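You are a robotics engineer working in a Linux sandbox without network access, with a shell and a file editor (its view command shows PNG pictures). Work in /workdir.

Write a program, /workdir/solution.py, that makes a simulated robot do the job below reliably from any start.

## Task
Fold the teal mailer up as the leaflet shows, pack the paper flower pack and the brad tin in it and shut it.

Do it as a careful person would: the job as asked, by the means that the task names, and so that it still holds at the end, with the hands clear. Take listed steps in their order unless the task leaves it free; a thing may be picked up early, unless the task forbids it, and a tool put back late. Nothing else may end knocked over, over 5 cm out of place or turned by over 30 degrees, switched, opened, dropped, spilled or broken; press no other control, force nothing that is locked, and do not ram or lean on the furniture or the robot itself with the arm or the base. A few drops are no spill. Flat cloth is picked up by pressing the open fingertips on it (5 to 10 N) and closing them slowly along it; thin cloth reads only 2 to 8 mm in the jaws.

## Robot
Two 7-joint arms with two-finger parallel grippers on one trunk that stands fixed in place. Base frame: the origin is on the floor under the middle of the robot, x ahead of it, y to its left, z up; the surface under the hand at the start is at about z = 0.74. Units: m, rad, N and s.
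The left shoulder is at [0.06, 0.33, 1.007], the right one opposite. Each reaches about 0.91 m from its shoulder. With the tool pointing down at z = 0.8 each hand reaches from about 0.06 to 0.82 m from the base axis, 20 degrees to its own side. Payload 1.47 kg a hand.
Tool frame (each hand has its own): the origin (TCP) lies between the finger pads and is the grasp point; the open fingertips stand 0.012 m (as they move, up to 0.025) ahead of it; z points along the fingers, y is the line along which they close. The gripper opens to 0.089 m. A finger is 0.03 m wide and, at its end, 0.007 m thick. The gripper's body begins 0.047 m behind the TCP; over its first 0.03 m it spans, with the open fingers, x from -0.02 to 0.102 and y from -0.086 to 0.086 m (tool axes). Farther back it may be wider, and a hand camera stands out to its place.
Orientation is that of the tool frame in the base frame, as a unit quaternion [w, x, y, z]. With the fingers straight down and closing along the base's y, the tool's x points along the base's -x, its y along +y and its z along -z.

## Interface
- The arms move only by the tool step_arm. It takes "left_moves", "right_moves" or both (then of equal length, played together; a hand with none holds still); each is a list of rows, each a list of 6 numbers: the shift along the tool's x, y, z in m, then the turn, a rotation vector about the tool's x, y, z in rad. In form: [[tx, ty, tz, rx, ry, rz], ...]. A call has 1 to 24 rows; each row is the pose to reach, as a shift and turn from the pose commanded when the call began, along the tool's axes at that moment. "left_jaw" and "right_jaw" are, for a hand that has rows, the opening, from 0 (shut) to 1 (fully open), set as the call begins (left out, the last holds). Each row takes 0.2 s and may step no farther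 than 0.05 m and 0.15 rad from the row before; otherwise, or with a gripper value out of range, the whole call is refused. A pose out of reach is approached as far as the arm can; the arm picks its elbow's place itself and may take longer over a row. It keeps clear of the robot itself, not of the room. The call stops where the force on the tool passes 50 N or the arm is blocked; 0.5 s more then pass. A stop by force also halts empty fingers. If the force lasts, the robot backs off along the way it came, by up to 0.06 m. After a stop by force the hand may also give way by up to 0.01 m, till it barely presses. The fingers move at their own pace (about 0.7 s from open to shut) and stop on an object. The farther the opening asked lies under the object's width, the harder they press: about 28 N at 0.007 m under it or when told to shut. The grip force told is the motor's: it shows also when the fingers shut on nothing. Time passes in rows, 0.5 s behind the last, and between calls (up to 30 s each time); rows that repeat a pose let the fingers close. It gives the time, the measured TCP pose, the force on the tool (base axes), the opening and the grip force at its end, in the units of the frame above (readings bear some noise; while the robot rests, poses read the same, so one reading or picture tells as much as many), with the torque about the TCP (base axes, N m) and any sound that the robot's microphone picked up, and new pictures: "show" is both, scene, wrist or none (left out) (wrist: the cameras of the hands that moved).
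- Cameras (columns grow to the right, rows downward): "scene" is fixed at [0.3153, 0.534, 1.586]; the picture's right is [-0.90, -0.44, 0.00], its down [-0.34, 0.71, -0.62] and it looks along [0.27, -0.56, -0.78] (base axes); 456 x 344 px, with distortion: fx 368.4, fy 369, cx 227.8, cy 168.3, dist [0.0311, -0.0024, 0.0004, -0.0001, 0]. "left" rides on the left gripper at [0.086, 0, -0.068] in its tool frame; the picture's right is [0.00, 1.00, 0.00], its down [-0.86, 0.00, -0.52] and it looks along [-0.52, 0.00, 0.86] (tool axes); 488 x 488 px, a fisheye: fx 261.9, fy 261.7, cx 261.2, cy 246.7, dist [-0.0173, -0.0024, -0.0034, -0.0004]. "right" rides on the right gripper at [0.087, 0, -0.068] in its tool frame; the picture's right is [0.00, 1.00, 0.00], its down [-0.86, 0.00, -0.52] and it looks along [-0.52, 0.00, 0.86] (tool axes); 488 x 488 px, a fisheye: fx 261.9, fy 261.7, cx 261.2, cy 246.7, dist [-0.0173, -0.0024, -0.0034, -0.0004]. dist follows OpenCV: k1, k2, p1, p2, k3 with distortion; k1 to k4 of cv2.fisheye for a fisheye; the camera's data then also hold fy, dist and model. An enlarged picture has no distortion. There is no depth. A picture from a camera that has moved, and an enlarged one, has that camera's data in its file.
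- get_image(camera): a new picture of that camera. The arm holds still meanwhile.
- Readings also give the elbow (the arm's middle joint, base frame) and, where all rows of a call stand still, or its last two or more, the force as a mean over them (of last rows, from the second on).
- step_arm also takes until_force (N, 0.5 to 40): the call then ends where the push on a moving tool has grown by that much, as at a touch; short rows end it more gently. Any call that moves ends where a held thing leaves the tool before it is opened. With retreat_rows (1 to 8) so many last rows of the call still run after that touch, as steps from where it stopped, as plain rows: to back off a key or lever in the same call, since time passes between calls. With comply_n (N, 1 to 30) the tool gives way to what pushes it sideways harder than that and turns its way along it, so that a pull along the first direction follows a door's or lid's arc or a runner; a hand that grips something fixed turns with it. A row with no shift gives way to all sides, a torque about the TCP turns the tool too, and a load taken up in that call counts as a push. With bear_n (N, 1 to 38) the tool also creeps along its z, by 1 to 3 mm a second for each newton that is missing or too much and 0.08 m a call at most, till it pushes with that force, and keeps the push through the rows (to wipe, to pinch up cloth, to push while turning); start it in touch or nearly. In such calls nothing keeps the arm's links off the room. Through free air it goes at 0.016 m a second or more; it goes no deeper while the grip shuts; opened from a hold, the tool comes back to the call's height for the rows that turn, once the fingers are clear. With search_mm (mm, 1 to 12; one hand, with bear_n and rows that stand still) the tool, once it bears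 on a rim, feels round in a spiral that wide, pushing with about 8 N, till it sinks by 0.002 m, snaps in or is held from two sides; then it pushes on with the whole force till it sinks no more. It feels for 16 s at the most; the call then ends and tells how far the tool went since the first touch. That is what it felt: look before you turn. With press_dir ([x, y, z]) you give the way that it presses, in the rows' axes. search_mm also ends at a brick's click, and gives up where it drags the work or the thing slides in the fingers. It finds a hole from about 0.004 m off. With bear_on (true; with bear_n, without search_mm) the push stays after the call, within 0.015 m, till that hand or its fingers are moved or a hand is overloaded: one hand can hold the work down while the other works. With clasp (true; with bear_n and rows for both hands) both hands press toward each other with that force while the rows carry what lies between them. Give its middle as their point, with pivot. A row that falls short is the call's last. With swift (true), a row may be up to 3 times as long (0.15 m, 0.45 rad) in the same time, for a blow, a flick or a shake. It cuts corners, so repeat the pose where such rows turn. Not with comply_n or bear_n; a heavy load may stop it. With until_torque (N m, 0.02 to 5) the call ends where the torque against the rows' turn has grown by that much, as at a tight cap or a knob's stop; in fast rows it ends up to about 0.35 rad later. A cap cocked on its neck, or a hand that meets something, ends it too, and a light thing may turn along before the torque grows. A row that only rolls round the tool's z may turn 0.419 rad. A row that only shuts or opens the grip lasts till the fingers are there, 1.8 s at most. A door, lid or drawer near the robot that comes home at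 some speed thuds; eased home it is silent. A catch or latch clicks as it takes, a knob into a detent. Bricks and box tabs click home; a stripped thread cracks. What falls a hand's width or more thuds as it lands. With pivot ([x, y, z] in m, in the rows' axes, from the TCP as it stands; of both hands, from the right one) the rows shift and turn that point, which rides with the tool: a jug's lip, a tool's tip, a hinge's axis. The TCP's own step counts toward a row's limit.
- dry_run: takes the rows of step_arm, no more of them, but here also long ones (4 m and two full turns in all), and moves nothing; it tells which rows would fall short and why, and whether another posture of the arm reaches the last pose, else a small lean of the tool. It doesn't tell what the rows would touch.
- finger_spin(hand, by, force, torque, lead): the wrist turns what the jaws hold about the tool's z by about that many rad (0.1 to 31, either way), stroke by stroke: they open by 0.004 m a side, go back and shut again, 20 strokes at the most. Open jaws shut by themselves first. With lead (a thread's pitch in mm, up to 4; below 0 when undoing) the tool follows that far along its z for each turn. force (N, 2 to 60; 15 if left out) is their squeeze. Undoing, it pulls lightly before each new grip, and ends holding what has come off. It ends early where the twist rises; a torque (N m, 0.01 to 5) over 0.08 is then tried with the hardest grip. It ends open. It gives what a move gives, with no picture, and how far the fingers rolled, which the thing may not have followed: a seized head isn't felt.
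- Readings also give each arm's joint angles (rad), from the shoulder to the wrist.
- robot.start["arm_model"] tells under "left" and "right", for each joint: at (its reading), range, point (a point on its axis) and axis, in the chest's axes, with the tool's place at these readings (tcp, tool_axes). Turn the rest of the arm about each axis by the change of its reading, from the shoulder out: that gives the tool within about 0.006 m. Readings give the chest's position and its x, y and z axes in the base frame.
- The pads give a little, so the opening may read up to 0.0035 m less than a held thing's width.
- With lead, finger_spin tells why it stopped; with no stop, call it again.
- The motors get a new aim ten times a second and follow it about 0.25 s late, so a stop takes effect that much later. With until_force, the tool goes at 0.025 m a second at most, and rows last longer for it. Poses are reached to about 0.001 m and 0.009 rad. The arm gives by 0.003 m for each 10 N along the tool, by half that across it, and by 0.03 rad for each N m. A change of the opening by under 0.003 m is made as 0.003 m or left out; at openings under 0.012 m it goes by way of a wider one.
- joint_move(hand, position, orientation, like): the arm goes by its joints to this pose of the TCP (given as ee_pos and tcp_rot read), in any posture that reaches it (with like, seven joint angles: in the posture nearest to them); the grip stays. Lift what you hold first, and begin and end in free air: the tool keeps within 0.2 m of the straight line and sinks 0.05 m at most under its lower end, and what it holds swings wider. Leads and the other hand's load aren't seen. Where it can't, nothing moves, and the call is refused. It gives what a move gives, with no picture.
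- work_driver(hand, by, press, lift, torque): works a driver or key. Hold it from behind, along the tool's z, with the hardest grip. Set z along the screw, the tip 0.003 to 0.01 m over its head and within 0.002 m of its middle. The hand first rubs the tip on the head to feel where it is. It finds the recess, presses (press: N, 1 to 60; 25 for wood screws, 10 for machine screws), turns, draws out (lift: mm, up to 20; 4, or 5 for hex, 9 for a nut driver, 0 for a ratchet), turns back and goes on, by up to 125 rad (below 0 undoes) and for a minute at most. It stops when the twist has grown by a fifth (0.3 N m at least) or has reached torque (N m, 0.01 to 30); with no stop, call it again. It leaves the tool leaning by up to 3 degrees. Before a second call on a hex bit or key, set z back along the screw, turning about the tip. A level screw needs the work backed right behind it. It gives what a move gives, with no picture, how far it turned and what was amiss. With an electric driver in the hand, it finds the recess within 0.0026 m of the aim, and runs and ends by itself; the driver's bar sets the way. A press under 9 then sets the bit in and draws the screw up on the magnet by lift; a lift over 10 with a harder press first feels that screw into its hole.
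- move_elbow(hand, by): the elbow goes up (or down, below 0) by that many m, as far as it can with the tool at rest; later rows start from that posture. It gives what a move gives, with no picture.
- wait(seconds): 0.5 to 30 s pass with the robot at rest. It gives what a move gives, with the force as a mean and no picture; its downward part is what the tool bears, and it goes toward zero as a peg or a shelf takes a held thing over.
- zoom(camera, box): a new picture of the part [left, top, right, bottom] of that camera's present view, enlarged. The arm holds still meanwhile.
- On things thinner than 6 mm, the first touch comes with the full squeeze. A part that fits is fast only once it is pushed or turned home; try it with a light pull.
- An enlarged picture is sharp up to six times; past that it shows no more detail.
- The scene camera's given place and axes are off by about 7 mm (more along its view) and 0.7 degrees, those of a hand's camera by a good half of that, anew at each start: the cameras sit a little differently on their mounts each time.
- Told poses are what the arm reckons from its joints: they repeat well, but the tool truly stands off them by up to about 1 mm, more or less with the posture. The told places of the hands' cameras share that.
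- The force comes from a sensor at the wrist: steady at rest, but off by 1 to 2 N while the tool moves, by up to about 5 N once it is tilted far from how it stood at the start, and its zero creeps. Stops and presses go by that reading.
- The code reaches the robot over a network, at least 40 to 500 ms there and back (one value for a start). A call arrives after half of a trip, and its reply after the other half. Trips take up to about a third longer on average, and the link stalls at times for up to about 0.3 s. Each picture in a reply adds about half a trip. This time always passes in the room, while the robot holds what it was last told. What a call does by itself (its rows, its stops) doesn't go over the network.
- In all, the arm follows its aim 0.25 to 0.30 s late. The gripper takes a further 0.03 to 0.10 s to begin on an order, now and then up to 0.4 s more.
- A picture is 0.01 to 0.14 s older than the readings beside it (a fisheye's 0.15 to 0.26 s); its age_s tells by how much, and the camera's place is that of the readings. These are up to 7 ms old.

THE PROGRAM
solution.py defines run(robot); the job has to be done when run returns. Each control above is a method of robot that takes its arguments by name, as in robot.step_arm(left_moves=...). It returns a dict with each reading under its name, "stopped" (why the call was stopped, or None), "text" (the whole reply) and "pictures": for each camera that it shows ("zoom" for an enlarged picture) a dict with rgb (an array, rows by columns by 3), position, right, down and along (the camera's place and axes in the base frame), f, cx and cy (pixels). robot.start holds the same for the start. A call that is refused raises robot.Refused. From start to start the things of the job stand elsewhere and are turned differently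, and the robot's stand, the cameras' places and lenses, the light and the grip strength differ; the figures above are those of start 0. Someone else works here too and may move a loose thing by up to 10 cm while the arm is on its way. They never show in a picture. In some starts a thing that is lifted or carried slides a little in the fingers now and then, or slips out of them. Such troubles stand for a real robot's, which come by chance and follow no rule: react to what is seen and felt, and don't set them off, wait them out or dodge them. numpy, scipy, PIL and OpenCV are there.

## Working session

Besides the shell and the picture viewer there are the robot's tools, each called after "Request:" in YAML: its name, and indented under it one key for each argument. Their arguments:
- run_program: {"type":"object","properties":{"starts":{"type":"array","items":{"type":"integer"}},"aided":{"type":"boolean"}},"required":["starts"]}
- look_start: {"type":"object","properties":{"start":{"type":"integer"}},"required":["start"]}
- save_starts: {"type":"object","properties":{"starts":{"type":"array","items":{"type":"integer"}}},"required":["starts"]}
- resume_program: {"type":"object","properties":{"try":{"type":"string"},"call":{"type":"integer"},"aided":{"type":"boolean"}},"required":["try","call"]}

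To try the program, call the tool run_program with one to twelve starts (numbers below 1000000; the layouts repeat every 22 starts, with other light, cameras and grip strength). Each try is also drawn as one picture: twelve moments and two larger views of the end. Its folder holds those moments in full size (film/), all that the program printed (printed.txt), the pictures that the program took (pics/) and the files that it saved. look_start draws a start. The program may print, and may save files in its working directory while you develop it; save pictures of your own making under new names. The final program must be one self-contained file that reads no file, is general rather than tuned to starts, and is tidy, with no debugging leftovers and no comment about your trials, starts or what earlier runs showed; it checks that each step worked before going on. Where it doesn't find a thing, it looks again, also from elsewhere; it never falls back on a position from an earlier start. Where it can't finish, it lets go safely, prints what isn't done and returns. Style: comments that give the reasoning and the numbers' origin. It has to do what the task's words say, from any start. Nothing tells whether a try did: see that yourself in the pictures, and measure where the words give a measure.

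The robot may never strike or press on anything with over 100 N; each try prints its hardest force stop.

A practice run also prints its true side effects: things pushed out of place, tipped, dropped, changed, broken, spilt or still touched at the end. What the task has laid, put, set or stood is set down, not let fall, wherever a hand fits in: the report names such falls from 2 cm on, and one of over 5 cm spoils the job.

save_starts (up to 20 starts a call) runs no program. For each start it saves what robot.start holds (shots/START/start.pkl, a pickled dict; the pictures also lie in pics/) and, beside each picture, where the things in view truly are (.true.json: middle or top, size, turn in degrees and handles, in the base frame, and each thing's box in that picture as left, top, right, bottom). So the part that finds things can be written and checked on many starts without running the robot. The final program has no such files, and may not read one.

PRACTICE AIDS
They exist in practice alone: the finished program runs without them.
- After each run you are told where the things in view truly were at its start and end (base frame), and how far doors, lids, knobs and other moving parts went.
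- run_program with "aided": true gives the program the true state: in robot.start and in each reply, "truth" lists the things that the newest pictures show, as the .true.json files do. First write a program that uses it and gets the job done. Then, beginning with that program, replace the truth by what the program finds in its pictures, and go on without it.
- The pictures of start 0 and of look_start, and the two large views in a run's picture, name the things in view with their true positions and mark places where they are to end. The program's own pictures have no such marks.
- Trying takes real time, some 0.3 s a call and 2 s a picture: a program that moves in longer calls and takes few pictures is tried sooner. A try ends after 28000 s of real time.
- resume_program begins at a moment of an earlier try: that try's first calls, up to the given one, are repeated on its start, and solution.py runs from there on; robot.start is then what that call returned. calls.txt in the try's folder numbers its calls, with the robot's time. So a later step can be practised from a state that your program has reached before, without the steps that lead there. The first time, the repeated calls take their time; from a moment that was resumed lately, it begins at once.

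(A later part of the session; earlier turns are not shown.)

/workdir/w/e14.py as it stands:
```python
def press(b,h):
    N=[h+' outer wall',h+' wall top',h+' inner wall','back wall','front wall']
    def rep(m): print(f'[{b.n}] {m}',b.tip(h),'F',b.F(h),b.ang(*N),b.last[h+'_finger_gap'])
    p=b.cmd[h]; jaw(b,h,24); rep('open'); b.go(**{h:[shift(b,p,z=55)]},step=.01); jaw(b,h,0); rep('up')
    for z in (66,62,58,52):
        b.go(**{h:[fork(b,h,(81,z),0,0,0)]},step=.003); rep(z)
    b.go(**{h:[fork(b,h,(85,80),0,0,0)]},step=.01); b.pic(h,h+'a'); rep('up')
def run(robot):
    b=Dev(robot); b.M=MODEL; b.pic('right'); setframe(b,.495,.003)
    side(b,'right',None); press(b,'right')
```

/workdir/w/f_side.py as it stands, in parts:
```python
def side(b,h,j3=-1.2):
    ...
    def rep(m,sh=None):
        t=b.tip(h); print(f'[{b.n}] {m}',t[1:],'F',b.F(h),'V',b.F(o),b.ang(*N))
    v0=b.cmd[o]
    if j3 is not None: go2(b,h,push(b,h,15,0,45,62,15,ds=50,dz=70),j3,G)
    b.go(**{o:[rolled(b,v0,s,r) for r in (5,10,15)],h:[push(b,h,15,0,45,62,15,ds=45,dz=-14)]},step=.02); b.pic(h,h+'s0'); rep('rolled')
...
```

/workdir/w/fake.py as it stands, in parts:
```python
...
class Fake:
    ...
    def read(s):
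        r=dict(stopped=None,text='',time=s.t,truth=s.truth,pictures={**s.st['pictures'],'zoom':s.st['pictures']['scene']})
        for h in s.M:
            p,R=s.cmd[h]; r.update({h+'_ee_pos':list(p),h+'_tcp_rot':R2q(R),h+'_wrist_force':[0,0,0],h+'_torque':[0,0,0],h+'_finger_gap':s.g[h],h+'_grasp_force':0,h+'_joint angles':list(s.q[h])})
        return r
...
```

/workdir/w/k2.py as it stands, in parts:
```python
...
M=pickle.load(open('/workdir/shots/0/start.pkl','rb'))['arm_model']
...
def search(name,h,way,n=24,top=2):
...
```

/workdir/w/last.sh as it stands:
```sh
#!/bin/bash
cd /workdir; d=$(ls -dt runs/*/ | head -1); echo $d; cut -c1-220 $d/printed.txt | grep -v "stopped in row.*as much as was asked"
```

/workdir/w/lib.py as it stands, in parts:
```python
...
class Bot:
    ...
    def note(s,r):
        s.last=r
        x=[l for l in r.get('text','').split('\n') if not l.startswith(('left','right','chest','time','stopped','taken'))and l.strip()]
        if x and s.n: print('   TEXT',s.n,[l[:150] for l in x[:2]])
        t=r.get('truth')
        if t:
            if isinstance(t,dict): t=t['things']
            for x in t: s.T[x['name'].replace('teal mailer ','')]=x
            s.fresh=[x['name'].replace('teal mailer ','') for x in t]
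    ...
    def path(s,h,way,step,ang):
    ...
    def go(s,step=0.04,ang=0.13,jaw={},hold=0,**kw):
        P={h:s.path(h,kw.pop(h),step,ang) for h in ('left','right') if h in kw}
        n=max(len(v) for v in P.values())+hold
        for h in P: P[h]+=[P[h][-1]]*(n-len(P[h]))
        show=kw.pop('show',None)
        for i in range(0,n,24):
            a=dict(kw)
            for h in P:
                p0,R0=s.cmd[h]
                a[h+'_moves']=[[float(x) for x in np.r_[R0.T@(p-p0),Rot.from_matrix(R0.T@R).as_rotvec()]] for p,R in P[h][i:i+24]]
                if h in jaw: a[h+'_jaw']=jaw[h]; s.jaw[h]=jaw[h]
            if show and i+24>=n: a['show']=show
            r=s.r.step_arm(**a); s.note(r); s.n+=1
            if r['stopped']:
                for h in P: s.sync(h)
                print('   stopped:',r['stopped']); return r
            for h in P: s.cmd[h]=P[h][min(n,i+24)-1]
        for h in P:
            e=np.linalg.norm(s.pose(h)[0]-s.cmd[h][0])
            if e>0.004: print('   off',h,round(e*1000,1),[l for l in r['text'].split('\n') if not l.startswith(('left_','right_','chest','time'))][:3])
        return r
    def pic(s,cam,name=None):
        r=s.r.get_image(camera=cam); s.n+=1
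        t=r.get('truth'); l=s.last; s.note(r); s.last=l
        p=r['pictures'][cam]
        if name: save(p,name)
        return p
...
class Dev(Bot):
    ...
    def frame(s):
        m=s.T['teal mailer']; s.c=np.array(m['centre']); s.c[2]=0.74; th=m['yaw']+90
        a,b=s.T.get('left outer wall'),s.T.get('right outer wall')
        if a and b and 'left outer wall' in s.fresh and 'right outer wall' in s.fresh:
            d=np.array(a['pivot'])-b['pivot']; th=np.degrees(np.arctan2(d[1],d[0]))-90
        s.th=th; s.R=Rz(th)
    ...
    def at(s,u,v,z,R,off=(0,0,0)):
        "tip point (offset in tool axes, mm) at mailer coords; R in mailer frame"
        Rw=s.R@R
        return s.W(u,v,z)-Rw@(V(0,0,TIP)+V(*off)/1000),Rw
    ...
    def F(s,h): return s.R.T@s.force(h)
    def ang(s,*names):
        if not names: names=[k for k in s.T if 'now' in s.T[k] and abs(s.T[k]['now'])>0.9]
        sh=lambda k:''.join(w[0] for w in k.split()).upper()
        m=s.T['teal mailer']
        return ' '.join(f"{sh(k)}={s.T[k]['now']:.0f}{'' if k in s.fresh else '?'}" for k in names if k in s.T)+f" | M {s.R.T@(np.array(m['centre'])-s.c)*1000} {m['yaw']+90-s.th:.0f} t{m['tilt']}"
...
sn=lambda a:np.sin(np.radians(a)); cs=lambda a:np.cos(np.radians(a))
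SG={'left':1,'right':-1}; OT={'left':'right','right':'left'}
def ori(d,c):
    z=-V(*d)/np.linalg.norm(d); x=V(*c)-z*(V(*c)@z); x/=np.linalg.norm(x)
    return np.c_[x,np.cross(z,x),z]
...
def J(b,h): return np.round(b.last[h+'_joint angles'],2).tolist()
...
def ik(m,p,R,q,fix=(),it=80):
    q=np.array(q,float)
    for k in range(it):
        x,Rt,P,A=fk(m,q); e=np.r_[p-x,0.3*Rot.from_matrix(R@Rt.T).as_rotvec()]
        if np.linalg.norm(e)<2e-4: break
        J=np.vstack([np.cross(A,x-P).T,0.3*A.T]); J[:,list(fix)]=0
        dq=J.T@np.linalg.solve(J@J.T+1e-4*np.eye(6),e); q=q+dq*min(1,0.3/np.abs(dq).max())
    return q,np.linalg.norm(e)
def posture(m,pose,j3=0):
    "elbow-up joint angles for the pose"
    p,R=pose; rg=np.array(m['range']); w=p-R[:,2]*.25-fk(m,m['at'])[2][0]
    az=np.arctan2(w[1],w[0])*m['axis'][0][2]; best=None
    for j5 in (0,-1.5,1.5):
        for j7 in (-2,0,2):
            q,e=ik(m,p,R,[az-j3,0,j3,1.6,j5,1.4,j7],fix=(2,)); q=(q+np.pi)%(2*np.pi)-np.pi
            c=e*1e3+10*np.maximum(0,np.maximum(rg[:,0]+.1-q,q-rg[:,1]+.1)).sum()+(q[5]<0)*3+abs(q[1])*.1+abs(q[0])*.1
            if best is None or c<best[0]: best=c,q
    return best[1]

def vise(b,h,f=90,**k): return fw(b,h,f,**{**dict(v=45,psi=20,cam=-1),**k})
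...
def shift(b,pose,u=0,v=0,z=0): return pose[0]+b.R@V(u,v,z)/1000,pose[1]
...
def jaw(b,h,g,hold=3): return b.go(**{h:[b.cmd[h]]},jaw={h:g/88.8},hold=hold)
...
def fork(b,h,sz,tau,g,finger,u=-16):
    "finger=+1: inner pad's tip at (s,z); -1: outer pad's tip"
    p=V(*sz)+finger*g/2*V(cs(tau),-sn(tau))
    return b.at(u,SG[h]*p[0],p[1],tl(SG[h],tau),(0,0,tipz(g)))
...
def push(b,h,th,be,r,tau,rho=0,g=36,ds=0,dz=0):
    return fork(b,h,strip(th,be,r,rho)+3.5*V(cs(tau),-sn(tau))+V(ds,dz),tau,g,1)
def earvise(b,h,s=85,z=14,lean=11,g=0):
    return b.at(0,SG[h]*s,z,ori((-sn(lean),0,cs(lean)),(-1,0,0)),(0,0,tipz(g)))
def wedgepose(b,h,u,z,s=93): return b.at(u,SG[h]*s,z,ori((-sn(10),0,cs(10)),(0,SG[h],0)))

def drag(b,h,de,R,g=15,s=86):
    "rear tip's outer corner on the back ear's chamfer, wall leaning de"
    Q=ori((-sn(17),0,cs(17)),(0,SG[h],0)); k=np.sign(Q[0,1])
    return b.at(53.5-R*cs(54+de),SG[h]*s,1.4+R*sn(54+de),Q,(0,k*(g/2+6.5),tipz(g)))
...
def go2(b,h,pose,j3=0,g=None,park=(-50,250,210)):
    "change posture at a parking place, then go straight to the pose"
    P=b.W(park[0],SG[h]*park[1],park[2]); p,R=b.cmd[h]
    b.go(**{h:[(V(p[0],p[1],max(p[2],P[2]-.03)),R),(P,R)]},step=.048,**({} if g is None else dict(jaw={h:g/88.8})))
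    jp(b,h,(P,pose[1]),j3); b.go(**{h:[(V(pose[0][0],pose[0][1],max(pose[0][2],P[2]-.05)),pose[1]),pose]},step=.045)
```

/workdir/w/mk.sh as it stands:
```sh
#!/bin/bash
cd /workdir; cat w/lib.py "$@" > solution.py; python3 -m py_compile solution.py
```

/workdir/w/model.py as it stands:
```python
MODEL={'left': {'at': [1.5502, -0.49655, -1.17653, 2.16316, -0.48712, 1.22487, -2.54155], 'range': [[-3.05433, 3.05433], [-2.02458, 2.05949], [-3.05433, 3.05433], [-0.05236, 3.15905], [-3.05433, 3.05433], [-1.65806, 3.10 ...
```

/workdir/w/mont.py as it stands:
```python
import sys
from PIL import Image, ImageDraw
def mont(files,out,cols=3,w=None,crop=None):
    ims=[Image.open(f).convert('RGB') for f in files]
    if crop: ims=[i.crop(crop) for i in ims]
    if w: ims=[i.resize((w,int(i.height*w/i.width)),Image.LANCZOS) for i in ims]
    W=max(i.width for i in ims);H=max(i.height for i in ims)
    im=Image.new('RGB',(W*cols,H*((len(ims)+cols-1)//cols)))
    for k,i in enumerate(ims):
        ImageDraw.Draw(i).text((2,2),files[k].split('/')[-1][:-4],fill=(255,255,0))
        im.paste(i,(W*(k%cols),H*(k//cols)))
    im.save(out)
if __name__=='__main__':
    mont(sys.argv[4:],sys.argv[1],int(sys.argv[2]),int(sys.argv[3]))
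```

Request:
resume_program:
  try: "026_start13"
  call: 117
  aided: true

```text
start 13: the program ran to its end; ended at 302 s after 34 calls; force stops 1, the hardest at 53 N; side effects: mailer left front ear is still touched; mailer left back ear is still touched; picture: runs/029_start13/film.png
truly, at the start (base frame, m): teal mailer middle [0.536, -0.007, 0.741], turned -84.0 degrees; paper flower pack middle [0.558, 0.322, 0.749], turned 82.0 degrees; teal mailer inside top [0.54, -0.007, 0.743], turned -84.0 degrees; brad tin middle [0.56, -0.358, 0.749], turned 81.0 degrees; teal mailer left inner wall middle [0.516, 0.178, 0.741], turned to 0.0 degrees (shut 90.0, open 0.0); teal mailer left wall top middle [0.519, 0.145, 0.741], turned to 0.0 degrees (shut 90.0, open 0.0); teal mailer right inner wall middle [0.556, -0.192, 0.741], turned to 0.0 degrees (shut 90.0, open 0.0); teal mailer right wall top middle [0.552, -0.159, 0.741], turned to 0.0 degrees (shut 90.0, open 0.0); teal mailer left outer wall middle [0.523, 0.111, 0.741], turned to -0.0 degrees (shut 90.0, open 0.0); teal mailer right front ear middle [0.465, -0.124, 0.741], turned to -0.0 degrees (shut 90.0, open 0.0); teal mailer left front ear middle [0.442, 0.092, 0.741], turned to -0.0 degrees (shut 90.0, open 0.0); teal mailer right outer wall middle [0.549, -0.125, 0.741], turned to -0.0 degrees (shut 90.0, open 0.0); teal mailer left back ear middle [0.606, 0.11, 0.741], turned to 0.0 degrees (shut 90.0, open 0.0); teal mailer right back ear middle [0.63, -0.106, 0.741], turned to 0.0 degrees (shut 90.0, open 0.0); teal mailer front wall middle [0.453, -0.016, 0.741], turned to 0.0 degrees (shut 90.0, open 0.0); teal mailer left lid wing middle [0.691, 0.11, 0.741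], turned to 0.0 degrees (shut 90.0, open 0.0)
truly, at the end (base frame, m): teal mailer middle [0.495, 0.002, 0.743], turned -90.0 degrees; paper flower pack middle [0.558, 0.322, 0.749], turned 82.0 degrees; teal mailer inside top [0.499, 0.002, 0.744], turned -90.0 degrees; brad tin middle [0.56, -0.358, 0.749], turned 81.0 degrees; teal mailer left front ear middle [0.464, 0.087, 0.772], turned to 89.7 degrees (shut 90.0, open 0.0); teal mailer left back ear middle [0.532, 0.087, 0.775], turned to 89.6 degrees (shut 90.0, open 0.0); teal mailer right inner wall middle [0.494, -0.095, 0.807], turned to 63.8 degrees (shut 90.0, open 0.0); teal mailer left outer wall middle [0.496, 0.121, 0.742], turned to 0.8 degrees (shut 90.0, open 0.0); teal mailer right wall top middle [0.494, -0.124, 0.795], turned to 47.4 degrees (shut 90.0, open 0.0); teal mailer right front ear middle [0.463, -0.083, 0.774], turned to 89.4 degrees (shut 90.0, open 0.0); teal mailer left wall top middle [0.496, 0.155, 0.742], turned to 0.6 degrees (shut 90.0, open 0.0); teal mailer right outer wall middle [0.494, -0.106, 0.768], turned to 50.7 degrees (shut 90.0, open 0.0); teal mailer right back ear middle [0.531, -0.087, 0.777], turned to 79.6 degrees (shut 90.0, open 0.0); teal mailer right lid wing middle [0.569, -0.097, 0.855], turned to 1.2 degrees (shut 90.0, open 0.0); teal mailer front wall middle [0.44, 0.003, 0.773], turned to 86.8 degrees (shut 90.0, open 0.0); teal mailer back wall middle [0.554, 0.002, 0.773], turned to 79.1 degrees (shut 90.0, open 0.0)
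truly, parts that move: teal mailer left inner wall turns from 90 (shut) to 0 (open) degrees: 0 at the start, 0 to 0.3 on the way, 0.2 at the end; teal mailer left wall top turns from 90 (shut) to 0 (open) degrees: 0 at the start, 0 to 0.7 on the way, 0.6 at the end; teal mailer right inner wall turns from 90 (shut) to 0 (open) degrees: 0 at the start, -1.3 to 106.6 on the way, 63.8 at the end; teal mailer right wall top turns from 90 (shut) to 0 (open) degrees: 0 at the start, 0 to 84.5 on the way, 47.4 at the end; teal mailer left outer wall turns from 90 (shut) to 0 (open) degrees: -0 at the start, -0 to 14.5 on the way, 0.8 at the end; teal mailer right front ear turns from 90 (shut) to 0 (open) degrees: -0 at the start, -0 to 102 on the way, 89.4 at the end; teal mailer left front ear turns from 90 (shut) to 0 (open) degrees: -0 at the start, -0 to 107.1 on the way, 89.7 at the end; teal mailer right outer wall turns from 90 (shut) to 0 (open) degrees: -0 at the start, -0 to 90.9 on the way, 50.7 at the end
 so far: 1, the hardest at 53 N']
   off right 7.8 ["right joints allow a turn about the tool's z of: [0.0, -6.283]", 'stops so far: 1, the hardest at 53 N']
[22] g9 0.03 [-78.2  25. ] F [-0.5  8.1 10.4] V [ 1.6 -4.   1.9] ROW=89 RWT=61 RIW=105 RBE=89 RFE=90 BW=79 FW=87 | M [ 2. -1.  1.] 1 t0
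   TEXT 22 ['stops so far: 1, the hardest at 53 N']
   off right 7.7 ["right joints allow a turn about the tool's z of: [0.0, -6.283]", 'stops so far: 1, the hardest at 53 N']
   TEXT 23 ['stops so far: 1, the hardest at 53 N']
   off right 7.3 ["right joints allow a turn about the tool's z of: [0.0, -6.283]", 'stops so far: 1, the hardest at 53 N']
[24] g0 0.03 [-78.7  24.8] F [-0.8  7.7 10.3] V [ 1.8 -4.3  1.9] ROW=89 RWT=62 RIW=105 RBE=89 RFE=90 BW=79 FW=87 | M [ 2. -1.  1.] 1 t0
[1.64, 0.78, -1.18, 2.09, 0.94, 0.95, 3.05]
   TEXT 25 ['stops so far: 1, the hardest at 53 N']
   off right 9.5 ["right joints allow a turn about the tool's z of: [0.0, -6.283]", 'stops so far: 1, the hardest at 53 N']
[26] open [-17.8 -76.8  26. ] F [-0.2  2.7  1.6] ROW=89 RWT=60 RIW=104 BW=79 FW=87 | M [1. 0. 2.] 1 t0 0.0304
   TEXT 26 ['stops so far: 1, the hardest at 53 N']
   stopped: stopped in row 4 (right hand): the held thing left the tool; the commanded pose is now the measured one
   TEXT 27 ['stops so far: 1, the hardest at 53 N']
[28] up [-19.2 -83.   45.5] F [ 0.4  2.8 -0.6] ROW=89 RWT=60 RIW=103 BW=79? FW=87 | M [ 0. -3.  4.] 0 t1 0.0304
   TEXT 28 ['stops so far: 1, the hardest at 53 N']
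[29] 66 [-15.8 -81.6  67.2] F [ 0.5 -0.1  0.2] ROW=58 RWT=50 RIW=63 BW=79? FW=87 | M [ 0. -1.  2.] -1 t1 0.0304
   TEXT 29 ['stops so far: 1, the hardest at 53 N']
[30] 62 [-15.6 -80.9  63.5] F [0.5 0.3 2.5] ROW=57 RWT=50 RIW=64 BW=79 FW=87 | M [ 0. -1.  2.] 0 t0 0.0304
   TEXT 30 ['stops so far: 1, the hardest at 53 N']
   off right 4.1 ["right joints allow a turn about the tool's z of: [0.0, -6.283]", 'stops so far: 1, the hardest at 53 N']
[31] 58 [-15.4 -79.5  61.7] F [-2.5  1.5  8.2] ROW=57 RWT=50 RIW=64 BW=79? FW=87 | M [ 0. -1.  1.] 0 t0 0.0304
   TEXT 31 ['stops so far: 1, the hardest at 53 N']
   off right 8.1 ["right joints allow a turn about the tool's z of: [0.0, -6.283]", 'stops so far: 1, the hardest at 53 N']
[32] 52 [-14.9 -78.4  59.6] F [-3.8  2.7 14.1] ROW=56 RWT=47 RIW=67 BW=79? FW=87 | M [ 0. -1.  1.] 0 t0 0.0307
   TEXT 32 ['stops so far: 1, the hardest at 53 N']
[34] up [-15.5 -85.1  81. ] F [0.6 0.  0.2] ROW=51 RWT=47 RIW=64 BW=79 FW=87 | M [ 0. -1.  3.] 0 t1 0.0307
```

```bash
cd /workdir; sh w/last.sh | grep -v "off right\|off left\|TEXT.*stops so" | head -20 | cut -c1-220;  python3 w/mont.py w/a.png 3 400 runs/029_start13/{rights0,rights1,rights2,rights3,rights4,righta}.png
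```

```text
runs/029_start13/
[3] rolled [-246.9   37.5] F [0.3 0.  0.1] V [-0.4 -0.4  1.5] ROW=0 RWT=-0 RIW=-0 RBE=95? RFE=97 BW=92 FW=90 | M [-1.  4. 24.] 0 t15
[4] under [-202.6   38.5] F [ 0.2 -0.2 -0.1] V [ 0.5 -0.6  1. ] ROW=0 RWT=-0 RIW=-0 RBE=95? RFE=97 BW=92 FW=90 | M [ 0.  4. 24.] 0 t15
[5] 50 [-174.3   64.4] F [ 0.3 -0.3 -0.7] V [0.  0.6 0.2] ROW=44 RWT=7 RIW=6 RBE=95? RFE=97 BW=92 FW=90 | M [ 0. -1.  3.] 0 t1
[7] 90 [-112.6   99.1] F [ 0.  -6.7  0. ] V [0.3 6.9 0. ] ROW=60 RWT=10 RIW=10 RBE=95 RFE=97 BW=92 FW=90 | M [1. 6. 4.] 0 t2
[8] b45 [-89.3  86.9] F [  1.6 -13.5   6. ] V [-0.9 13.7  0.8] ROW=69 RWT=0 RIW=-1 RBE=95 RFE=97 BW=92 FW=90 | M [ 3. 21.  1.] 1 t0
   stopped: stopped in row 11 (right hand): the held thing left the tool; the commanded pose is now the measured one
[10] b90 [-75.9  65. ] F [ 0.3 -1.2  2.5] V [-0.1  2.5  1.4] ROW=74 RWT=84 RIW=4 RBE=95 RFE=97 BW=77 FW=87 | M [ 3. 10.  1.] 2 t0
[11] z44 [-70.8  58.9] F [-1.2  0.1 15.1] V [0.3 2.7 1.1] ROW=80 RWT=84 RIW=13 RBE=106 RFE=97 BW=77 FW=87 | M [ 3. 10.  1.] 2 t0
[12] z34 [-66.5  55.2] F [-8.8  0.2 33.8] V [ 3.3  0.3 -1. ] ROW=88 RWT=44 RIW=65 RBE=118 RFE=97 BW=78 FW=88 | M [ 3. 10.  1.] 2 t0
   stopped: stopped in row 5 (right hand): the force on the tool passed its limit at 53 N (the readings are from after the stop); the commanded pose is now the measured one
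[13] z24 [-60.6  55.7] F [ 0.  -1.1  5.8] V [0.5 3.1 2.7] ROW=91 RWT=65 RIW=40 RBE=100 RFE=102 BW=78 FW=86 | M [5. 6. 1.] 2 t0
[16] g28 0.0343 [-73.3  24.7] F [1.8 1.9 7.9] V [1.  0.3 2.5] ROW=89 RWT=58 RIW=104 RBE=89 RFE=91 BW=78 FW=86 | M [3. 3. 1.] 1 t0
[18] g20 0.03 [-75.6  25.2] F [-1.5  3.9 11. ] V [ 1.6 -1.4  2.2] ROW=89 RWT=59 RIW=107 RBE=89 RFE=90 BW=79 FW=87 | M [2. 2. 1.] 1 t0
[20] g14 0.03 [-76.8  24.8] F [-0.4  7.  10.2] V [ 1.4 -2.6  2.3] ROW=89 RWT=60 RIW=106 RBE=89 RFE=90 BW=79 FW=87 | M [2. 1. 1.] 1 t0
[22] g9 0.03 [-78.2  25. ] F [-0.5  8.1 10.4] V [ 1.6 -4.   1.9] ROW=89 RWT=61 RIW=105 RBE=89 RFE=90 BW=79 FW=87 | M [ 2. -1.  1.] 1 t0
[24] g0 0.03 [-78.7  24.8] F [-0.8  7.7 10.3] V [ 1.8 -4.3  1.9] ROW=89 RWT=62 RIW=105 RBE=89 RFE=90 BW=79 FW=87 | M [ 2. -1.  1.] 1 t0
[1.64, 0.78, -1.18, 2.09, 0.94, 0.95, 3.05]
[26] open [-17.8 -76.8  26. ] F [-0.2  2.7  1.6] ROW=89 RWT=60 RIW=104 BW=79 FW=87 | M [1. 0. 2.] 1 t0 0.0304
   stopped: stopped in row 4 (right hand): the held thing left the tool; the commanded pose is now the measured one
```

View /workdir/w/a.png

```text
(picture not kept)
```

```bash
cd /workdir
python3 - <<'E'
s=open('/workdir/w/lib.py').read()
s=s.replace("'stopped','taken'))","'stopped','taken','stops so'))").replace("if e>0.004: print('   off',h,round(e*1000,1),[l for l in r['text'].split('\\n') if not l.startswith(('left_','right_','chest','time'))][:3])","if e>0.012: print('   off',h,round(e*1000,1))")
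open('/workdir/w/lib.py','w').write(s)
s=open('/workdir/w/f_side.py').read()
s=s.replace("b.ang(*N))\n","b.ang(*N))\n        if np.abs(b.F(h)).max()>9: raise SystemExit\n",1)
open('/workdir/w/f_side.py','w').write(s)
s=open('/workdir/w/e14.py').read()
open('/workdir/w/f_press.py','w').write(s[:s.index('def run')])
E
cat > w/e15.py <<'E'
def run(robot):
    try: go(robot)
    except SystemExit: print('abort')
def go(robot):
    b=Dev(robot); b.M=MODEL; b.pic('right'); b.frame(); print(b.c.tolist(),b.th)
    h,o='right','left'
    N=['back wall','front wall','lid']
    b.go(right=[drag(b,h,de,R) for de,R in ((36,60),(29,59),(22,59),(15,59),(8,59))],step=.003); b.rep('8',*N)
    for de,R in ((4,59),(1,59),(3,59),(5,59),(5,56)):
        b.go(right=[drag(b,h,de,R)],step=.003); b.rep(de,*N)
    jaw(b,o,20); b.go(left=[vise(b,o,back=80)]); go2(b,o,earvise(b,o,90,110),-1.3,40); b.pic(o,'b'); b.rep('above',*N)
    b.go(left=[earvise(b,o,90,50),earvise(b,o,90,14),earvise(b,o)],step=.01); jaw(b,o,0)
    b.go(right=[drag(b,h,0,80),wedgepose(b,h,-10,110,150)],step=.02); b.pic(h,'d'); b.rep('free'); b.frame()
    if not 87<b.T['back wall']['now']<90.6: return
    side(b,'right'); press(b,'right')
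E
sh w/mk.sh w/model.py w/f_side.py w/f_press.py w/e15.py
```

```text
(no output)
```

Request:
resume_program:
  try: "026_start13"
  call: 103
  aided: true

```text
start 13: the program ran to its end; ended at 220 s after 17 calls; force stops 0; side effects: mailer left front ear is still touched; mailer left back ear is still touched; picture: runs/030_start13/film.png
truly, at the start (base frame, m): teal mailer middle [0.536, -0.007, 0.741], turned -84.0 degrees; paper flower pack middle [0.558, 0.322, 0.749], turned 82.0 degrees; teal mailer inside top [0.54, -0.007, 0.743], turned -84.0 degrees; brad tin middle [0.56, -0.358, 0.749], turned 81.0 degrees; teal mailer left inner wall middle [0.516, 0.178, 0.741], turned to 0.0 degrees (shut 90.0, open 0.0); teal mailer left wall top middle [0.519, 0.145, 0.741], turned to 0.0 degrees (shut 90.0, open 0.0); teal mailer right inner wall middle [0.556, -0.192, 0.741], turned to 0.0 degrees (shut 90.0, open 0.0); teal mailer right wall top middle [0.552, -0.159, 0.741], turned to 0.0 degrees (shut 90.0, open 0.0); teal mailer left outer wall middle [0.523, 0.111, 0.741], turned to -0.0 degrees (shut 90.0, open 0.0); teal mailer right front ear middle [0.465, -0.124, 0.741], turned to -0.0 degrees (shut 90.0, open 0.0); teal mailer left front ear middle [0.442, 0.092, 0.741], turned to -0.0 degrees (shut 90.0, open 0.0); teal mailer right outer wall middle [0.549, -0.125, 0.741], turned to -0.0 degrees (shut 90.0, open 0.0); teal mailer left back ear middle [0.606, 0.11, 0.741], turned to 0.0 degrees (shut 90.0, open 0.0); teal mailer right back ear middle [0.63, -0.106, 0.741], turned to 0.0 degrees (shut 90.0, open 0.0); teal mailer front wall middle [0.453, -0.016, 0.741], turned to 0.0 degrees (shut 90.0, open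 0.0); teal mailer left lid wing middle [0.691, 0.11, 0.741], turned to 0.0 degrees (shut 90.0, open 0.0)
truly, at the end (base frame, m): teal mailer middle [0.495, 0.004, 0.742], turned -90.0 degrees; paper flower pack middle [0.558, 0.322, 0.749], turned 82.0 degrees; teal mailer inside top [0.499, 0.004, 0.743], turned -90.0 degrees; brad tin middle [0.56, -0.358, 0.749], turned 81.0 degrees; teal mailer left front ear middle [0.464, 0.089, 0.772], turned to 90.0 degrees (shut 90.0, open 0.0); teal mailer left back ear middle [0.525, 0.088, 0.77], turned to 89.9 degrees (shut 90.0, open 0.0); teal mailer left outer wall middle [0.496, 0.123, 0.742], turned to 0.2 degrees (shut 90.0, open 0.0); teal mailer left wall top middle [0.496, 0.156, 0.742], turned to -0.0 degrees (shut 90.0, open 0.0); teal mailer right lid wing middle [0.546, -0.096, 0.855], turned to 0.0 degrees (shut 90.0, open 0.0); teal mailer left lid wing middle [0.548, 0.103, 0.855], turned to 0.1 degrees (shut 90.0, open 0.0); teal mailer front wall middle [0.439, 0.004, 0.772], turned to 85.3 degrees (shut 90.0, open 0.0); teal mailer back wall middle [0.548, 0.003, 0.772], turned to 91.0 degrees (shut 90.0, open 0.0); teal mailer left inner wall middle [0.497, 0.19, 0.742], turned to -0.0 degrees (shut 90.0, open 0.0); teal mailer right front ear middle [0.462, -0.078, 0.772], turned to 96.8 degrees (shut 90.0, open 0.0); teal mailer lid middle [0.547, 0.003, 0.854], turned to -0.2 degrees (shut 90.0, open 0.0); teal mailer right back ear middle [0.524, -0.08, 0.77], turned to 94.5 degrees (shut 90.0, open 0.0)
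truly, parts that move: teal mailer left inner wall turns from 90 (shut) to 0 (open) degrees: 0 at the start, 0 to 0 on the way, -0 at the end; teal mailer left wall top turns from 90 (shut) to 0 (open) degrees: 0 at the start, 0 to 0 on the way, -0 at the end; teal mailer right inner wall turns from 90 (shut) to 0 (open) degrees: 0 at the start, 0 to 0 on the way, -0 at the end; teal mailer right wall top turns from 90 (shut) to 0 (open) degrees: 0 at the start, 0 to 0 on the way, -0 at the end; teal mailer left outer wall turns from 90 (shut) to 0 (open) degrees: -0 at the start, -0 to 0.2 on the way, 0.2 at the end; teal mailer right front ear turns from 90 (shut) to 0 (open) degrees: -0 at the start, -0 to 97.7 on the way, 96.8 at the end; teal mailer left front ear turns from 90 (shut) to 0 (open) degrees: -0 at the start, -0 to 96.4 on the way, 90 at the end; teal mailer right outer wall turns from 90 (shut) to 0 (open) degrees: -0 at the start, -0 to 0.3 on the way, 0.3 at the end
[0.495, 0.003, 0.74] 0.0
[2] 8: L[-53.9  45.9  36.4] F[ 0.3 -0.3  0.6] R[ 12.6 -85.1  52.8] F[-1.5  0.5  4.5] BW=86 FW=89 L=-0 | M [0. 0. 2.] 0 t1
[3] 4: L[-53.9  46.   36.2] F[ 0.5 -0.3  0. ] R[  9.8 -84.3  50.8] F[-0.7  0.2  4.4] BW=89 FW=89 L=-0 | M [0. 0. 2.] 0 t1
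[4] 1: L[-54.   45.8  36.1] F[ 0.4 -0.7 -1. ] R[  8.2 -85.2  49.9] F[1.3 0.9 4.6] BW=91 FW=89 L=-0 | M [0. 0. 2.] 0 t0
[5] 3: L[-53.8  46.   36.2] F[ 0.4 -0.1 -0.8] R[  9.3 -85.1  50.6] F[-0.2  0.   5.3] BW=90 FW=89 L=-0 | M [0. 0. 2.] 0 t0
[6] 5: L[-53.8  45.9  36.6] F[ 0.4  0.1 -0.3] R[  9.6 -85.1  51.1] F[-0.9  0.2  4. ] BW=89 FW=89 L=-0 | M [0. 0. 2.] 0 t1
[7] 5: L[-53.7  45.8  36.3] F[ 1.4 -0.5 -1.3] R[ 11.2 -84.7  49.4] F[-2.  -0.5  6.4] BW=92 FW=89 L=-0 | M [0. 0. 2.] 0 t0
[13] above: L[ -0.1  90.8 110.3] F[ 0.   0.1 -0.1] R[ 11.8 -85.   49.7] F[-0.9 -0.4  5.8] BW=91 FW=86 L=-0 | M [1. 0. 1.] 0 t0
[17] free: L[ 0.1 85.7 14.6] F[-0.3  0.4  0.9] R[  -9.9 -150.1  110.3] F[ 0.4  0.2 -0.2] LFE=90 RBE=94 FW=85 RFE=97 LBE=90 BW=91 | M [0. 1. 2.] 0 t0
```

```bash
cd /workdir
cat >> w/lib.py <<'E'
def cdrag(b,h,de,R=60.3,lam=10.5,s=82,dz=0,tau=8):
    "closed tip's rear corner on the back ear's chamfer"
    l=lam-de; Q=ori((-sn(l),SG[h]*sn(tau),cs(l)),(-1,0,0))
    return b.at(53.5-R*cs(55.8+de),SG[h]*s,1.4+R*sn(55.8+de)+dz,Q,(-16,0,0.6))
E
cat > w/e15.py <<'E'
def run(robot):
    try: go(robot)
    except SystemExit: print('abort')
def go(robot):
    b=Dev(robot); b.M=MODEL; b.pic('right'); b.frame(); print(b.c.tolist(),b.th)
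    h,o='right','left'
    N=['back wall','front wall','lid','right back ear','right front ear']
    de=90-b.T['back wall']['now']
    go2(b,h,shift(b,cdrag(b,h,de,100),-20),-1.2,0); b.go(right=[cdrag(b,h,de,70)],step=.01); b.pic(h,'a'); b.rep('over',*N)
    b.go(right=[cdrag(b,h,de)],step=.003); b.rep('on',*N)
    b.go(right=[cdrag(b,h,d) for d in np.linspace(de,6,6)],step=.003); b.rep('6',*N)
    b.go(right=[cdrag(b,h,1.5)],step=.003); b.rep('1.5',*N)
    b.go(right=[cdrag(b,h,1.5,dz=-2)],step=.003); b.rep('pressed',*N); print(J(b,h))
    jaw(b,o,20); b.go(left=[vise(b,o,back=80)]); go2(b,o,earvise(b,o,90,110),-1.3,40); b.pic(o,'b'); b.rep('above',*N)
    b.go(left=[earvise(b,o,90,50),earvise(b,o,90,14),earvise(b,o)],step=.01); jaw(b,o,0)
    b.go(right=[cdrag(b,h,1.5,dz=30),shift(b,cdrag(b,h,1.5,dz=70),-20,-80)],step=.02); b.pic(h,'d'); b.rep('free'); b.frame()
    if not 86.5<b.T['back wall']['now']<90.6: return
    jaw(b,h,36,0); b.go(right=[push(b,h,15,0,45,62,15,ds=50,dz=70)])
    side(b,'right',None); press(b,'right')
E
sh w/mk.sh w/model.py w/f_side.py w/f_press.py w/e15.py
```

```text
(no output)
```

Request:
resume_program:
  try: "023_start13"
  call: 97
  aided: true

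```text
start 13: the program ran to its end; ended at 216 s after 20 calls; force stops 0; side effects: mailer left front ear is still touched; mailer left back ear is still touched; picture: runs/031_start13/film.png
truly, at the start (base frame, m): teal mailer middle [0.536, -0.007, 0.741], turned -84.0 degrees; paper flower pack middle [0.558, 0.322, 0.749], turned 82.0 degrees; teal mailer inside top [0.54, -0.007, 0.743], turned -84.0 degrees; brad tin middle [0.56, -0.358, 0.749], turned 81.0 degrees; teal mailer left inner wall middle [0.516, 0.178, 0.741], turned to 0.0 degrees (shut 90.0, open 0.0); teal mailer left wall top middle [0.519, 0.145, 0.741], turned to 0.0 degrees (shut 90.0, open 0.0); teal mailer right inner wall middle [0.556, -0.192, 0.741], turned to 0.0 degrees (shut 90.0, open 0.0); teal mailer right wall top middle [0.552, -0.159, 0.741], turned to 0.0 degrees (shut 90.0, open 0.0); teal mailer left outer wall middle [0.523, 0.111, 0.741], turned to -0.0 degrees (shut 90.0, open 0.0); teal mailer right front ear middle [0.465, -0.124, 0.741], turned to -0.0 degrees (shut 90.0, open 0.0); teal mailer left front ear middle [0.442, 0.092, 0.741], turned to -0.0 degrees (shut 90.0, open 0.0); teal mailer right outer wall middle [0.549, -0.125, 0.741], turned to -0.0 degrees (shut 90.0, open 0.0); teal mailer left back ear middle [0.606, 0.11, 0.741], turned to 0.0 degrees (shut 90.0, open 0.0); teal mailer right back ear middle [0.63, -0.106, 0.741], turned to 0.0 degrees (shut 90.0, open 0.0); teal mailer front wall middle [0.453, -0.016, 0.741], turned to 0.0 degrees (shut 90.0, open 0.0); teal mailer left lid wing middle [0.691, 0.11, 0.741], turned to 0.0 degrees (shut 90.0, open 0.0)
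truly, at the end (base frame, m): teal mailer middle [0.497, 0.003, 0.742], turned -90.0 degrees; paper flower pack middle [0.558, 0.322, 0.749], turned 82.0 degrees; teal mailer inside top [0.501, 0.003, 0.743], turned -90.0 degrees; brad tin middle [0.56, -0.358, 0.749], turned 81.0 degrees; teal mailer left front ear middle [0.465, 0.088, 0.772], turned to 90.0 degrees (shut 90.0, open 0.0); teal mailer left back ear middle [0.531, 0.088, 0.774], turned to 90.0 degrees (shut 90.0, open 0.0); teal mailer left outer wall middle [0.497, 0.122, 0.742], turned to 0.1 degrees (shut 90.0, open 0.0); teal mailer left wall top middle [0.497, 0.156, 0.742], turned to -0.0 degrees (shut 90.0, open 0.0); teal mailer front wall middle [0.441, 0.003, 0.772], turned to 85.6 degrees (shut 90.0, open 0.0); teal mailer back wall middle [0.554, 0.003, 0.772], turned to 82.0 degrees (shut 90.0, open 0.0); teal mailer left lid wing middle [0.566, 0.102, 0.854], turned to 0.1 degrees (shut 90.0, open 0.0); teal mailer left inner wall middle [0.497, 0.189, 0.742], turned to -0.0 degrees (shut 90.0, open 0.0); teal mailer right lid wing middle [0.566, -0.097, 0.854], turned to 0.0 degrees (shut 90.0, open 0.0); teal mailer lid middle [0.566, 0.003, 0.853], turned to -0.2 degrees (shut 90.0, open 0.0); teal mailer right front ear middle [0.464, -0.079, 0.772], turned to 96.5 degrees (shut 90.0, open 0.0); teal mailer right wall top middle [0.496, -0.15, 0.742], turned to -0.0 degrees (shut 90.0, open 0.0)
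truly, parts that move: teal mailer left inner wall turns from 90 (shut) to 0 (open) degrees: 0 at the start, 0 to 0 on the way, -0 at the end; teal mailer left wall top turns from 90 (shut) to 0 (open) degrees: 0 at the start, 0 to 0 on the way, -0 at the end; teal mailer right inner wall turns from 90 (shut) to 0 (open) degrees: 0 at the start, 0 to 0 on the way, -0 at the end; teal mailer right wall top turns from 90 (shut) to 0 (open) degrees: 0 at the start, 0 to 0 on the way, -0 at the end; teal mailer left outer wall turns from 90 (shut) to 0 (open) degrees: -0 at the start, -0 to 0.2 on the way, 0.1 at the end; teal mailer right front ear turns from 90 (shut) to 0 (open) degrees: -0 at the start, -0 to 97.7 on the way, 96.5 at the end; teal mailer left front ear turns from 90 (shut) to 0 (open) degrees: -0 at the start, -0 to 96.4 on the way, 90 at the end; teal mailer right outer wall turns from 90 (shut) to 0 (open) degrees: -0 at the start, -0 to 0.4 on the way, 0.4 at the end
[0.495, 0.003, 0.74] 0.0
[6] over: L[-53.8  45.9  36.8] F[0.  0.1 1.2] R[ 32.8 -82.5  76.5] F[0.5 0.2 0.2] BW=60 FW=89 L=-0 RBE=95 RFE=97 | M [0. 0. 2.] 0 t1
[7] on: L[-53.9  45.9  36.7] F[ 0.2 -0.1  1.1] R[ 33.8 -83.4  67.8] F[0.4 0.1 0. ] BW=60 FW=89 L=-0 RBE=95 RFE=97 | M [0. 0. 2.] 0 t1
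[8] 6: L[-53.9  45.9  36.8] F[ 0.5 -0.2  0.8] R[  9.1 -81.7  54.3] F[-0.6  0.1  1.7] BW=78 FW=89 L=-0 RBE=96 RFE=97 | M [0. 0. 2.] 0 t1
[9] 1.5: L[-53.9  46.   36.5] F[0.3 0.1 0.3] R[  4.6 -82.1  50.6] F[0.5 0.1 1.4] BW=82 FW=89 L=-0 RBE=95 RFE=97 | M [0. 0. 2.] 0 t1
[10] pressed: L[-53.9  45.9  36.5] F[0.1 0.3 0.1] R[  4.6 -81.2  50.4] F[-0.2  0.4  3.7] BW=82 FW=89 L=-0 RBE=96 RFE=98 | M [0. 0. 2.] 0 t1
[2.31, -1.36, -1.56, 2.18, -1.52, 1.29, -1.76]
[16] above: L[ -0.   89.9 110.1] F[-0.3  0.1 -0.1] R[  4.9 -81.8  50.5] F[-0.3  0.1  3.8] BW=82 FW=86 L=-0 RBE=96 RFE=96 | M [1. 0. 1.] 0 t0
[20] free: L[-0.  84.7 13.9] F[0.1 0.2 0. ] R[ -15.5 -161.7  120.4] F[ 0.4  0.1 -0.2] LFE=90 FW=86 LBE=90 BW=82 RFE=96 RBE=96? | M [2. 0. 2.] 0 t0
```

```bash
cd /workdir; sh w/last.sh | head -14 | cut -c1-180
```

```text
runs/031_start13/
[0.495, 0.003, 0.74] 0.0
[6] over: L[-53.8  45.9  36.8] F[0.  0.1 1.2] R[ 32.8 -82.5  76.5] F[0.5 0.2 0.2] BW=60 FW=89 L=-0 RBE=95 RFE=97 | M [0. 0. 2.] 0 t1
[7] on: L[-53.9  45.9  36.7] F[ 0.2 -0.1  1.1] R[ 33.8 -83.4  67.8] F[0.4 0.1 0. ] BW=60 FW=89 L=-0 RBE=95 RFE=97 | M [0. 0. 2.] 0 t1
[8] 6: L[-53.9  45.9  36.8] F[ 0.5 -0.2  0.8] R[  9.1 -81.7  54.3] F[-0.6  0.1  1.7] BW=78 FW=89 L=-0 RBE=96 RFE=97 | M [0. 0. 2.] 0 t1
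[9] 1.5: L[-53.9  46.   36.5] F[0.3 0.1 0.3] R[  4.6 -82.1  50.6] F[0.5 0.1 1.4] BW=82 FW=89 L=-0 RBE=95 RFE=97 | M [0. 0. 2.] 0 t1
[10] pressed: L[-53.9  45.9  36.5] F[0.1 0.3 0.1] R[  4.6 -81.2  50.4] F[-0.2  0.4  3.7] BW=82 FW=89 L=-0 RBE=96 RFE=98 | M [0. 0. 2.] 0 t1
[2.31, -1.36, -1.56, 2.18, -1.52, 1.29, -1.76]
[16] above: L[ -0.   89.9 110.1] F[-0.3  0.1 -0.1] R[  4.9 -81.8  50.5] F[-0.3  0.1  3.8] BW=82 FW=86 L=-0 RBE=96 RFE=96 | M [1. 0. 1.] 0 t0
[20] free: L[-0.  84.7 13.9] F[0.1 0.2 0. ] R[ -15.5 -161.7  120.4] F[ 0.4  0.1 -0.2] LFE=90 FW=86 LBE=90 BW=82 RFE=96 RBE=96? | M [2. 0. 2.] 0 t0
```

```bash
cd /workdir; cat > w/k4.py <<'E'
import sys; sys.path.insert(0,'/workdir/w')
from k2 import *
b=F(.495)
K=np.linspace(0,1,5)
def roll(h): return [push(b,h,30,0,45,62,ds=50,dz=40)]+[push(b,h,30+60*k,0,45,62-17*k) for k in K]+[push(b,h,90,90*k,45-18*k,45-15*k) for k in K]+[fork(b,h,(90,22),0,9,-1),fork(b,h,(81,80),0,0,0)]
h='right'
way=[shift(b,cdrag(b,h,32,100),-20)]+[cdrag(b,h,d) for d in (32,20,10,0)]
search('cdrag',h,way,30,4); search('cdrag+roll',h,way+roll(h),30,4)
search('earviseL','left',[earvise(b,'left',90,110),earvise(b,'left')],30,4)
search('rollL','left',roll('left'),30,3)
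print(np.array(M['right']['range']).T, np.array(M['left']['range']).T)
E
python3 w/k4.py
```

```text
cdrag         0.27 [-0.55  1.1   1.39  1.61 -0.71  1.5  -2.25] -0.80:-0.49  0.88: 1.16  1.32: 1.39  1.53: 2.23 -1.24:-0.71  0.84: 1.50 -2.29:-1.81 e0.000 dq0.21 elb [ 0.3  -0.45  1.13]
cdrag         0.27 [ 2.57 -1.29 -1.58  1.59 -0.9   1.63 -2.14]  2.30: 2.62 -1.35:-1.20 -1.65:-1.58  1.51: 2.21 -1.46:-0.90  1.13: 1.63 -2.20:-1.75 e0.000 dq0.21 elb [ 0.31 -0.47  1.08]
cdrag         0.26 [-0.56  1.36  1.62  1.58 -0.97  1.69 -2.11] -0.85:-0.52  1.30: 1.41  1.55: 1.62  1.51: 2.21 -1.52:-0.97  1.22: 1.69 -2.17:-1.74 e0.000 dq0.21 elb [ 0.32 -0.47  1.06]
cdrag         0.25 [ 2.62 -0.98 -1.86  1.62 -0.59  1.43 -2.32]  2.41: 2.69 -1.06:-0.69 -1.94:-1.86  1.55: 2.25 -1.07:-0.59  0.68: 1.43 -2.36:-1.90 e0.000 dq0.22 elb [ 0.29 -0.43  1.16]
cdrag+roll    0.15 [-1.88 -1.38  1.44  1.54  1.41  2.1   2.82] -2.31:-1.32 -1.64:-1.21  1.37: 1.82  1.48: 2.38  1.41: 1.86  1.60: 2.31  1.94: 2.84 e0.000 dq0.23 elb [ 0.05 -0.14  1.  ]
cdrag+roll    0.14 [ 1.27  1.29 -1.61  1.55  1.32  2.01  2.84]  0.81: 1.84  1.06: 1.50 -1.70:-1.26  1.48: 2.37  1.32: 1.78  1.47: 2.18  1.92: 2.86 e0.000 dq0.22 elb [ 0.05 -0.16  1.04]
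cdrag+roll    0.07 [-0.56  1.36  1.62  1.58 -0.97  1.69 -2.11] -1.71:-0.52  1.18: 1.95  1.33: 1.62  1.51: 2.37 -1.52:-0.94  0.98: 1.69 -2.77:-1.74 e0.000 dq0.21 elb [ 0.08 -0.62  0.89]
cdrag+roll    0.02 [ 1.24  0.99 -1.31  1.57  1.04  1.75  2.93]  0.66: 1.83  0.55: 1.07 -1.47:-1.01  1.50: 2.36  1.02: 1.56  1.04: 1.85  1.92: 2.99 e0.000 dq0.22 elb [ 0.06 -0.22  1.15]
earviseL      0.40 [-0.81  1.09  1.65  2.15 -1.31  1.33 -1.78] -0.81:-0.72  1.09: 1.17  1.42: 1.65  2.15: 2.18 -1.51:-1.31  1.20: 1.33 -1.78:-1.69 e0.000 dq0.08 elb [0.28 0.47 1.12]
earviseL      0.40 [ 2.33 -1.03 -1.51  2.16 -1.27  1.28 -1.79]  2.33: 2.43 -1.11:-1.03 -1.75:-1.51  2.16: 2.18 -1.48:-1.27  1.15: 1.28 -1.79:-1.69 e0.000 dq0.08 elb [0.27 0.46 1.13]
earviseL      0.40 [ 0.22  0.57  0.52  1.6   2.65 -0.93  0.93]  0.22: 0.31  0.57: 0.70  0.43: 0.52  1.60: 1.67  2.55: 2.65 -0.93:-0.74  0.93: 1.06 e0.000 dq0.07 elb [0.25 0.24 1.2 ]
earviseL      0.40 [-0.7   1.61  1.87  2.14 -1.63  1.82 -1.74] -0.74:-0.70  1.61: 1.71  1.66: 1.87  2.14: 2.19 -1.83:-1.63  1.70: 1.82 -1.74:-1.73 e0.000 dq0.07 elb [0.31 0.48 0.97]
rollL         0.38 [-1.19  1.73  1.58  1.71  2.43 -1.14  0.29] -1.19:-0.07  1.00: 1.77  1.09: 1.58  1.49: 1.88  2.15: 2.43 -1.27:-0.83  0.29: 1.22 e0.000 dq0.12 elb [0.22 0.33 0.96]
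rollL         0.31 [-1.15  1.46  1.3   1.66  2.83 -1.02 -0.04] -1.15: 0.13  0.80: 1.51  0.69: 1.30  1.44: 1.82  2.53: 2.84 -1.12:-0.70 -0.04: 0.98 e0.000 dq0.13 elb [0.23 0.29 1.03]
rollL         0.31 [-2.32 -1.19  1.75  2.17  1.68  2.26  1.93] -2.32:-1.38 -1.55:-1.14  1.40: 1.85  2.03: 2.32  1.42: 1.81  1.61: 2.26  1.93: 2.85 e0.000 dq0.14 elb [0.06 0.03 1.03]
[[-3.05 -2.02 -3.05 -0.05 -3.05 -1.66 -3.05]
 [ 3.05  2.06  3.05  3.16  3.05  3.11  3.05]] [[-3.05 -2.02 -3.05 -0.05 -3.05 -1.66 -3.05]
 [ 3.05  2.06  3.05  3.16  3.05  3.11  3.05]]
```

```bash
cd /workdir; python3 - <<'E'
s=open('/workdir/w/lib.py').read()
s=s.replace('''    "elbow-up joint angles for the pose"
''','''    "elbow-up joint angles for the pose"
    if not np.isscalar(j3): return ik(m,*pose,j3,fix=(2,))[0]
''')
s=s.replace("def cdrag(b,h,de,R=60.3","def cdrag(b,h,de,R=58.3")
s+='''
QIN={'right':[1.5,1.1,-1.5,1.9,1.25,1.6,2.8],'left':[.8,-1.1,-1.5,2.1,-1.25,1.4,-2]}
QIN['left']=[-.8,1.1,1.5,2.1,-1.25,1.35,-1.9]
'''
open('/workdir/w/lib.py','w').write(s)
s=open('/workdir/w/e15.py').read()
s=s.replace("-20),-1.2,0)","-20),QIN[h],0)").replace("earvise(b,o,90,110),-1.3,40)","earvise(b,o,90,110),QIN[o],40)")
open('/workdir/w/e15.py','w').write(s)
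E
sh w/mk.sh w/model.py w/f_side.py w/f_press.py w/e15.py
```

```text
(no output)
```

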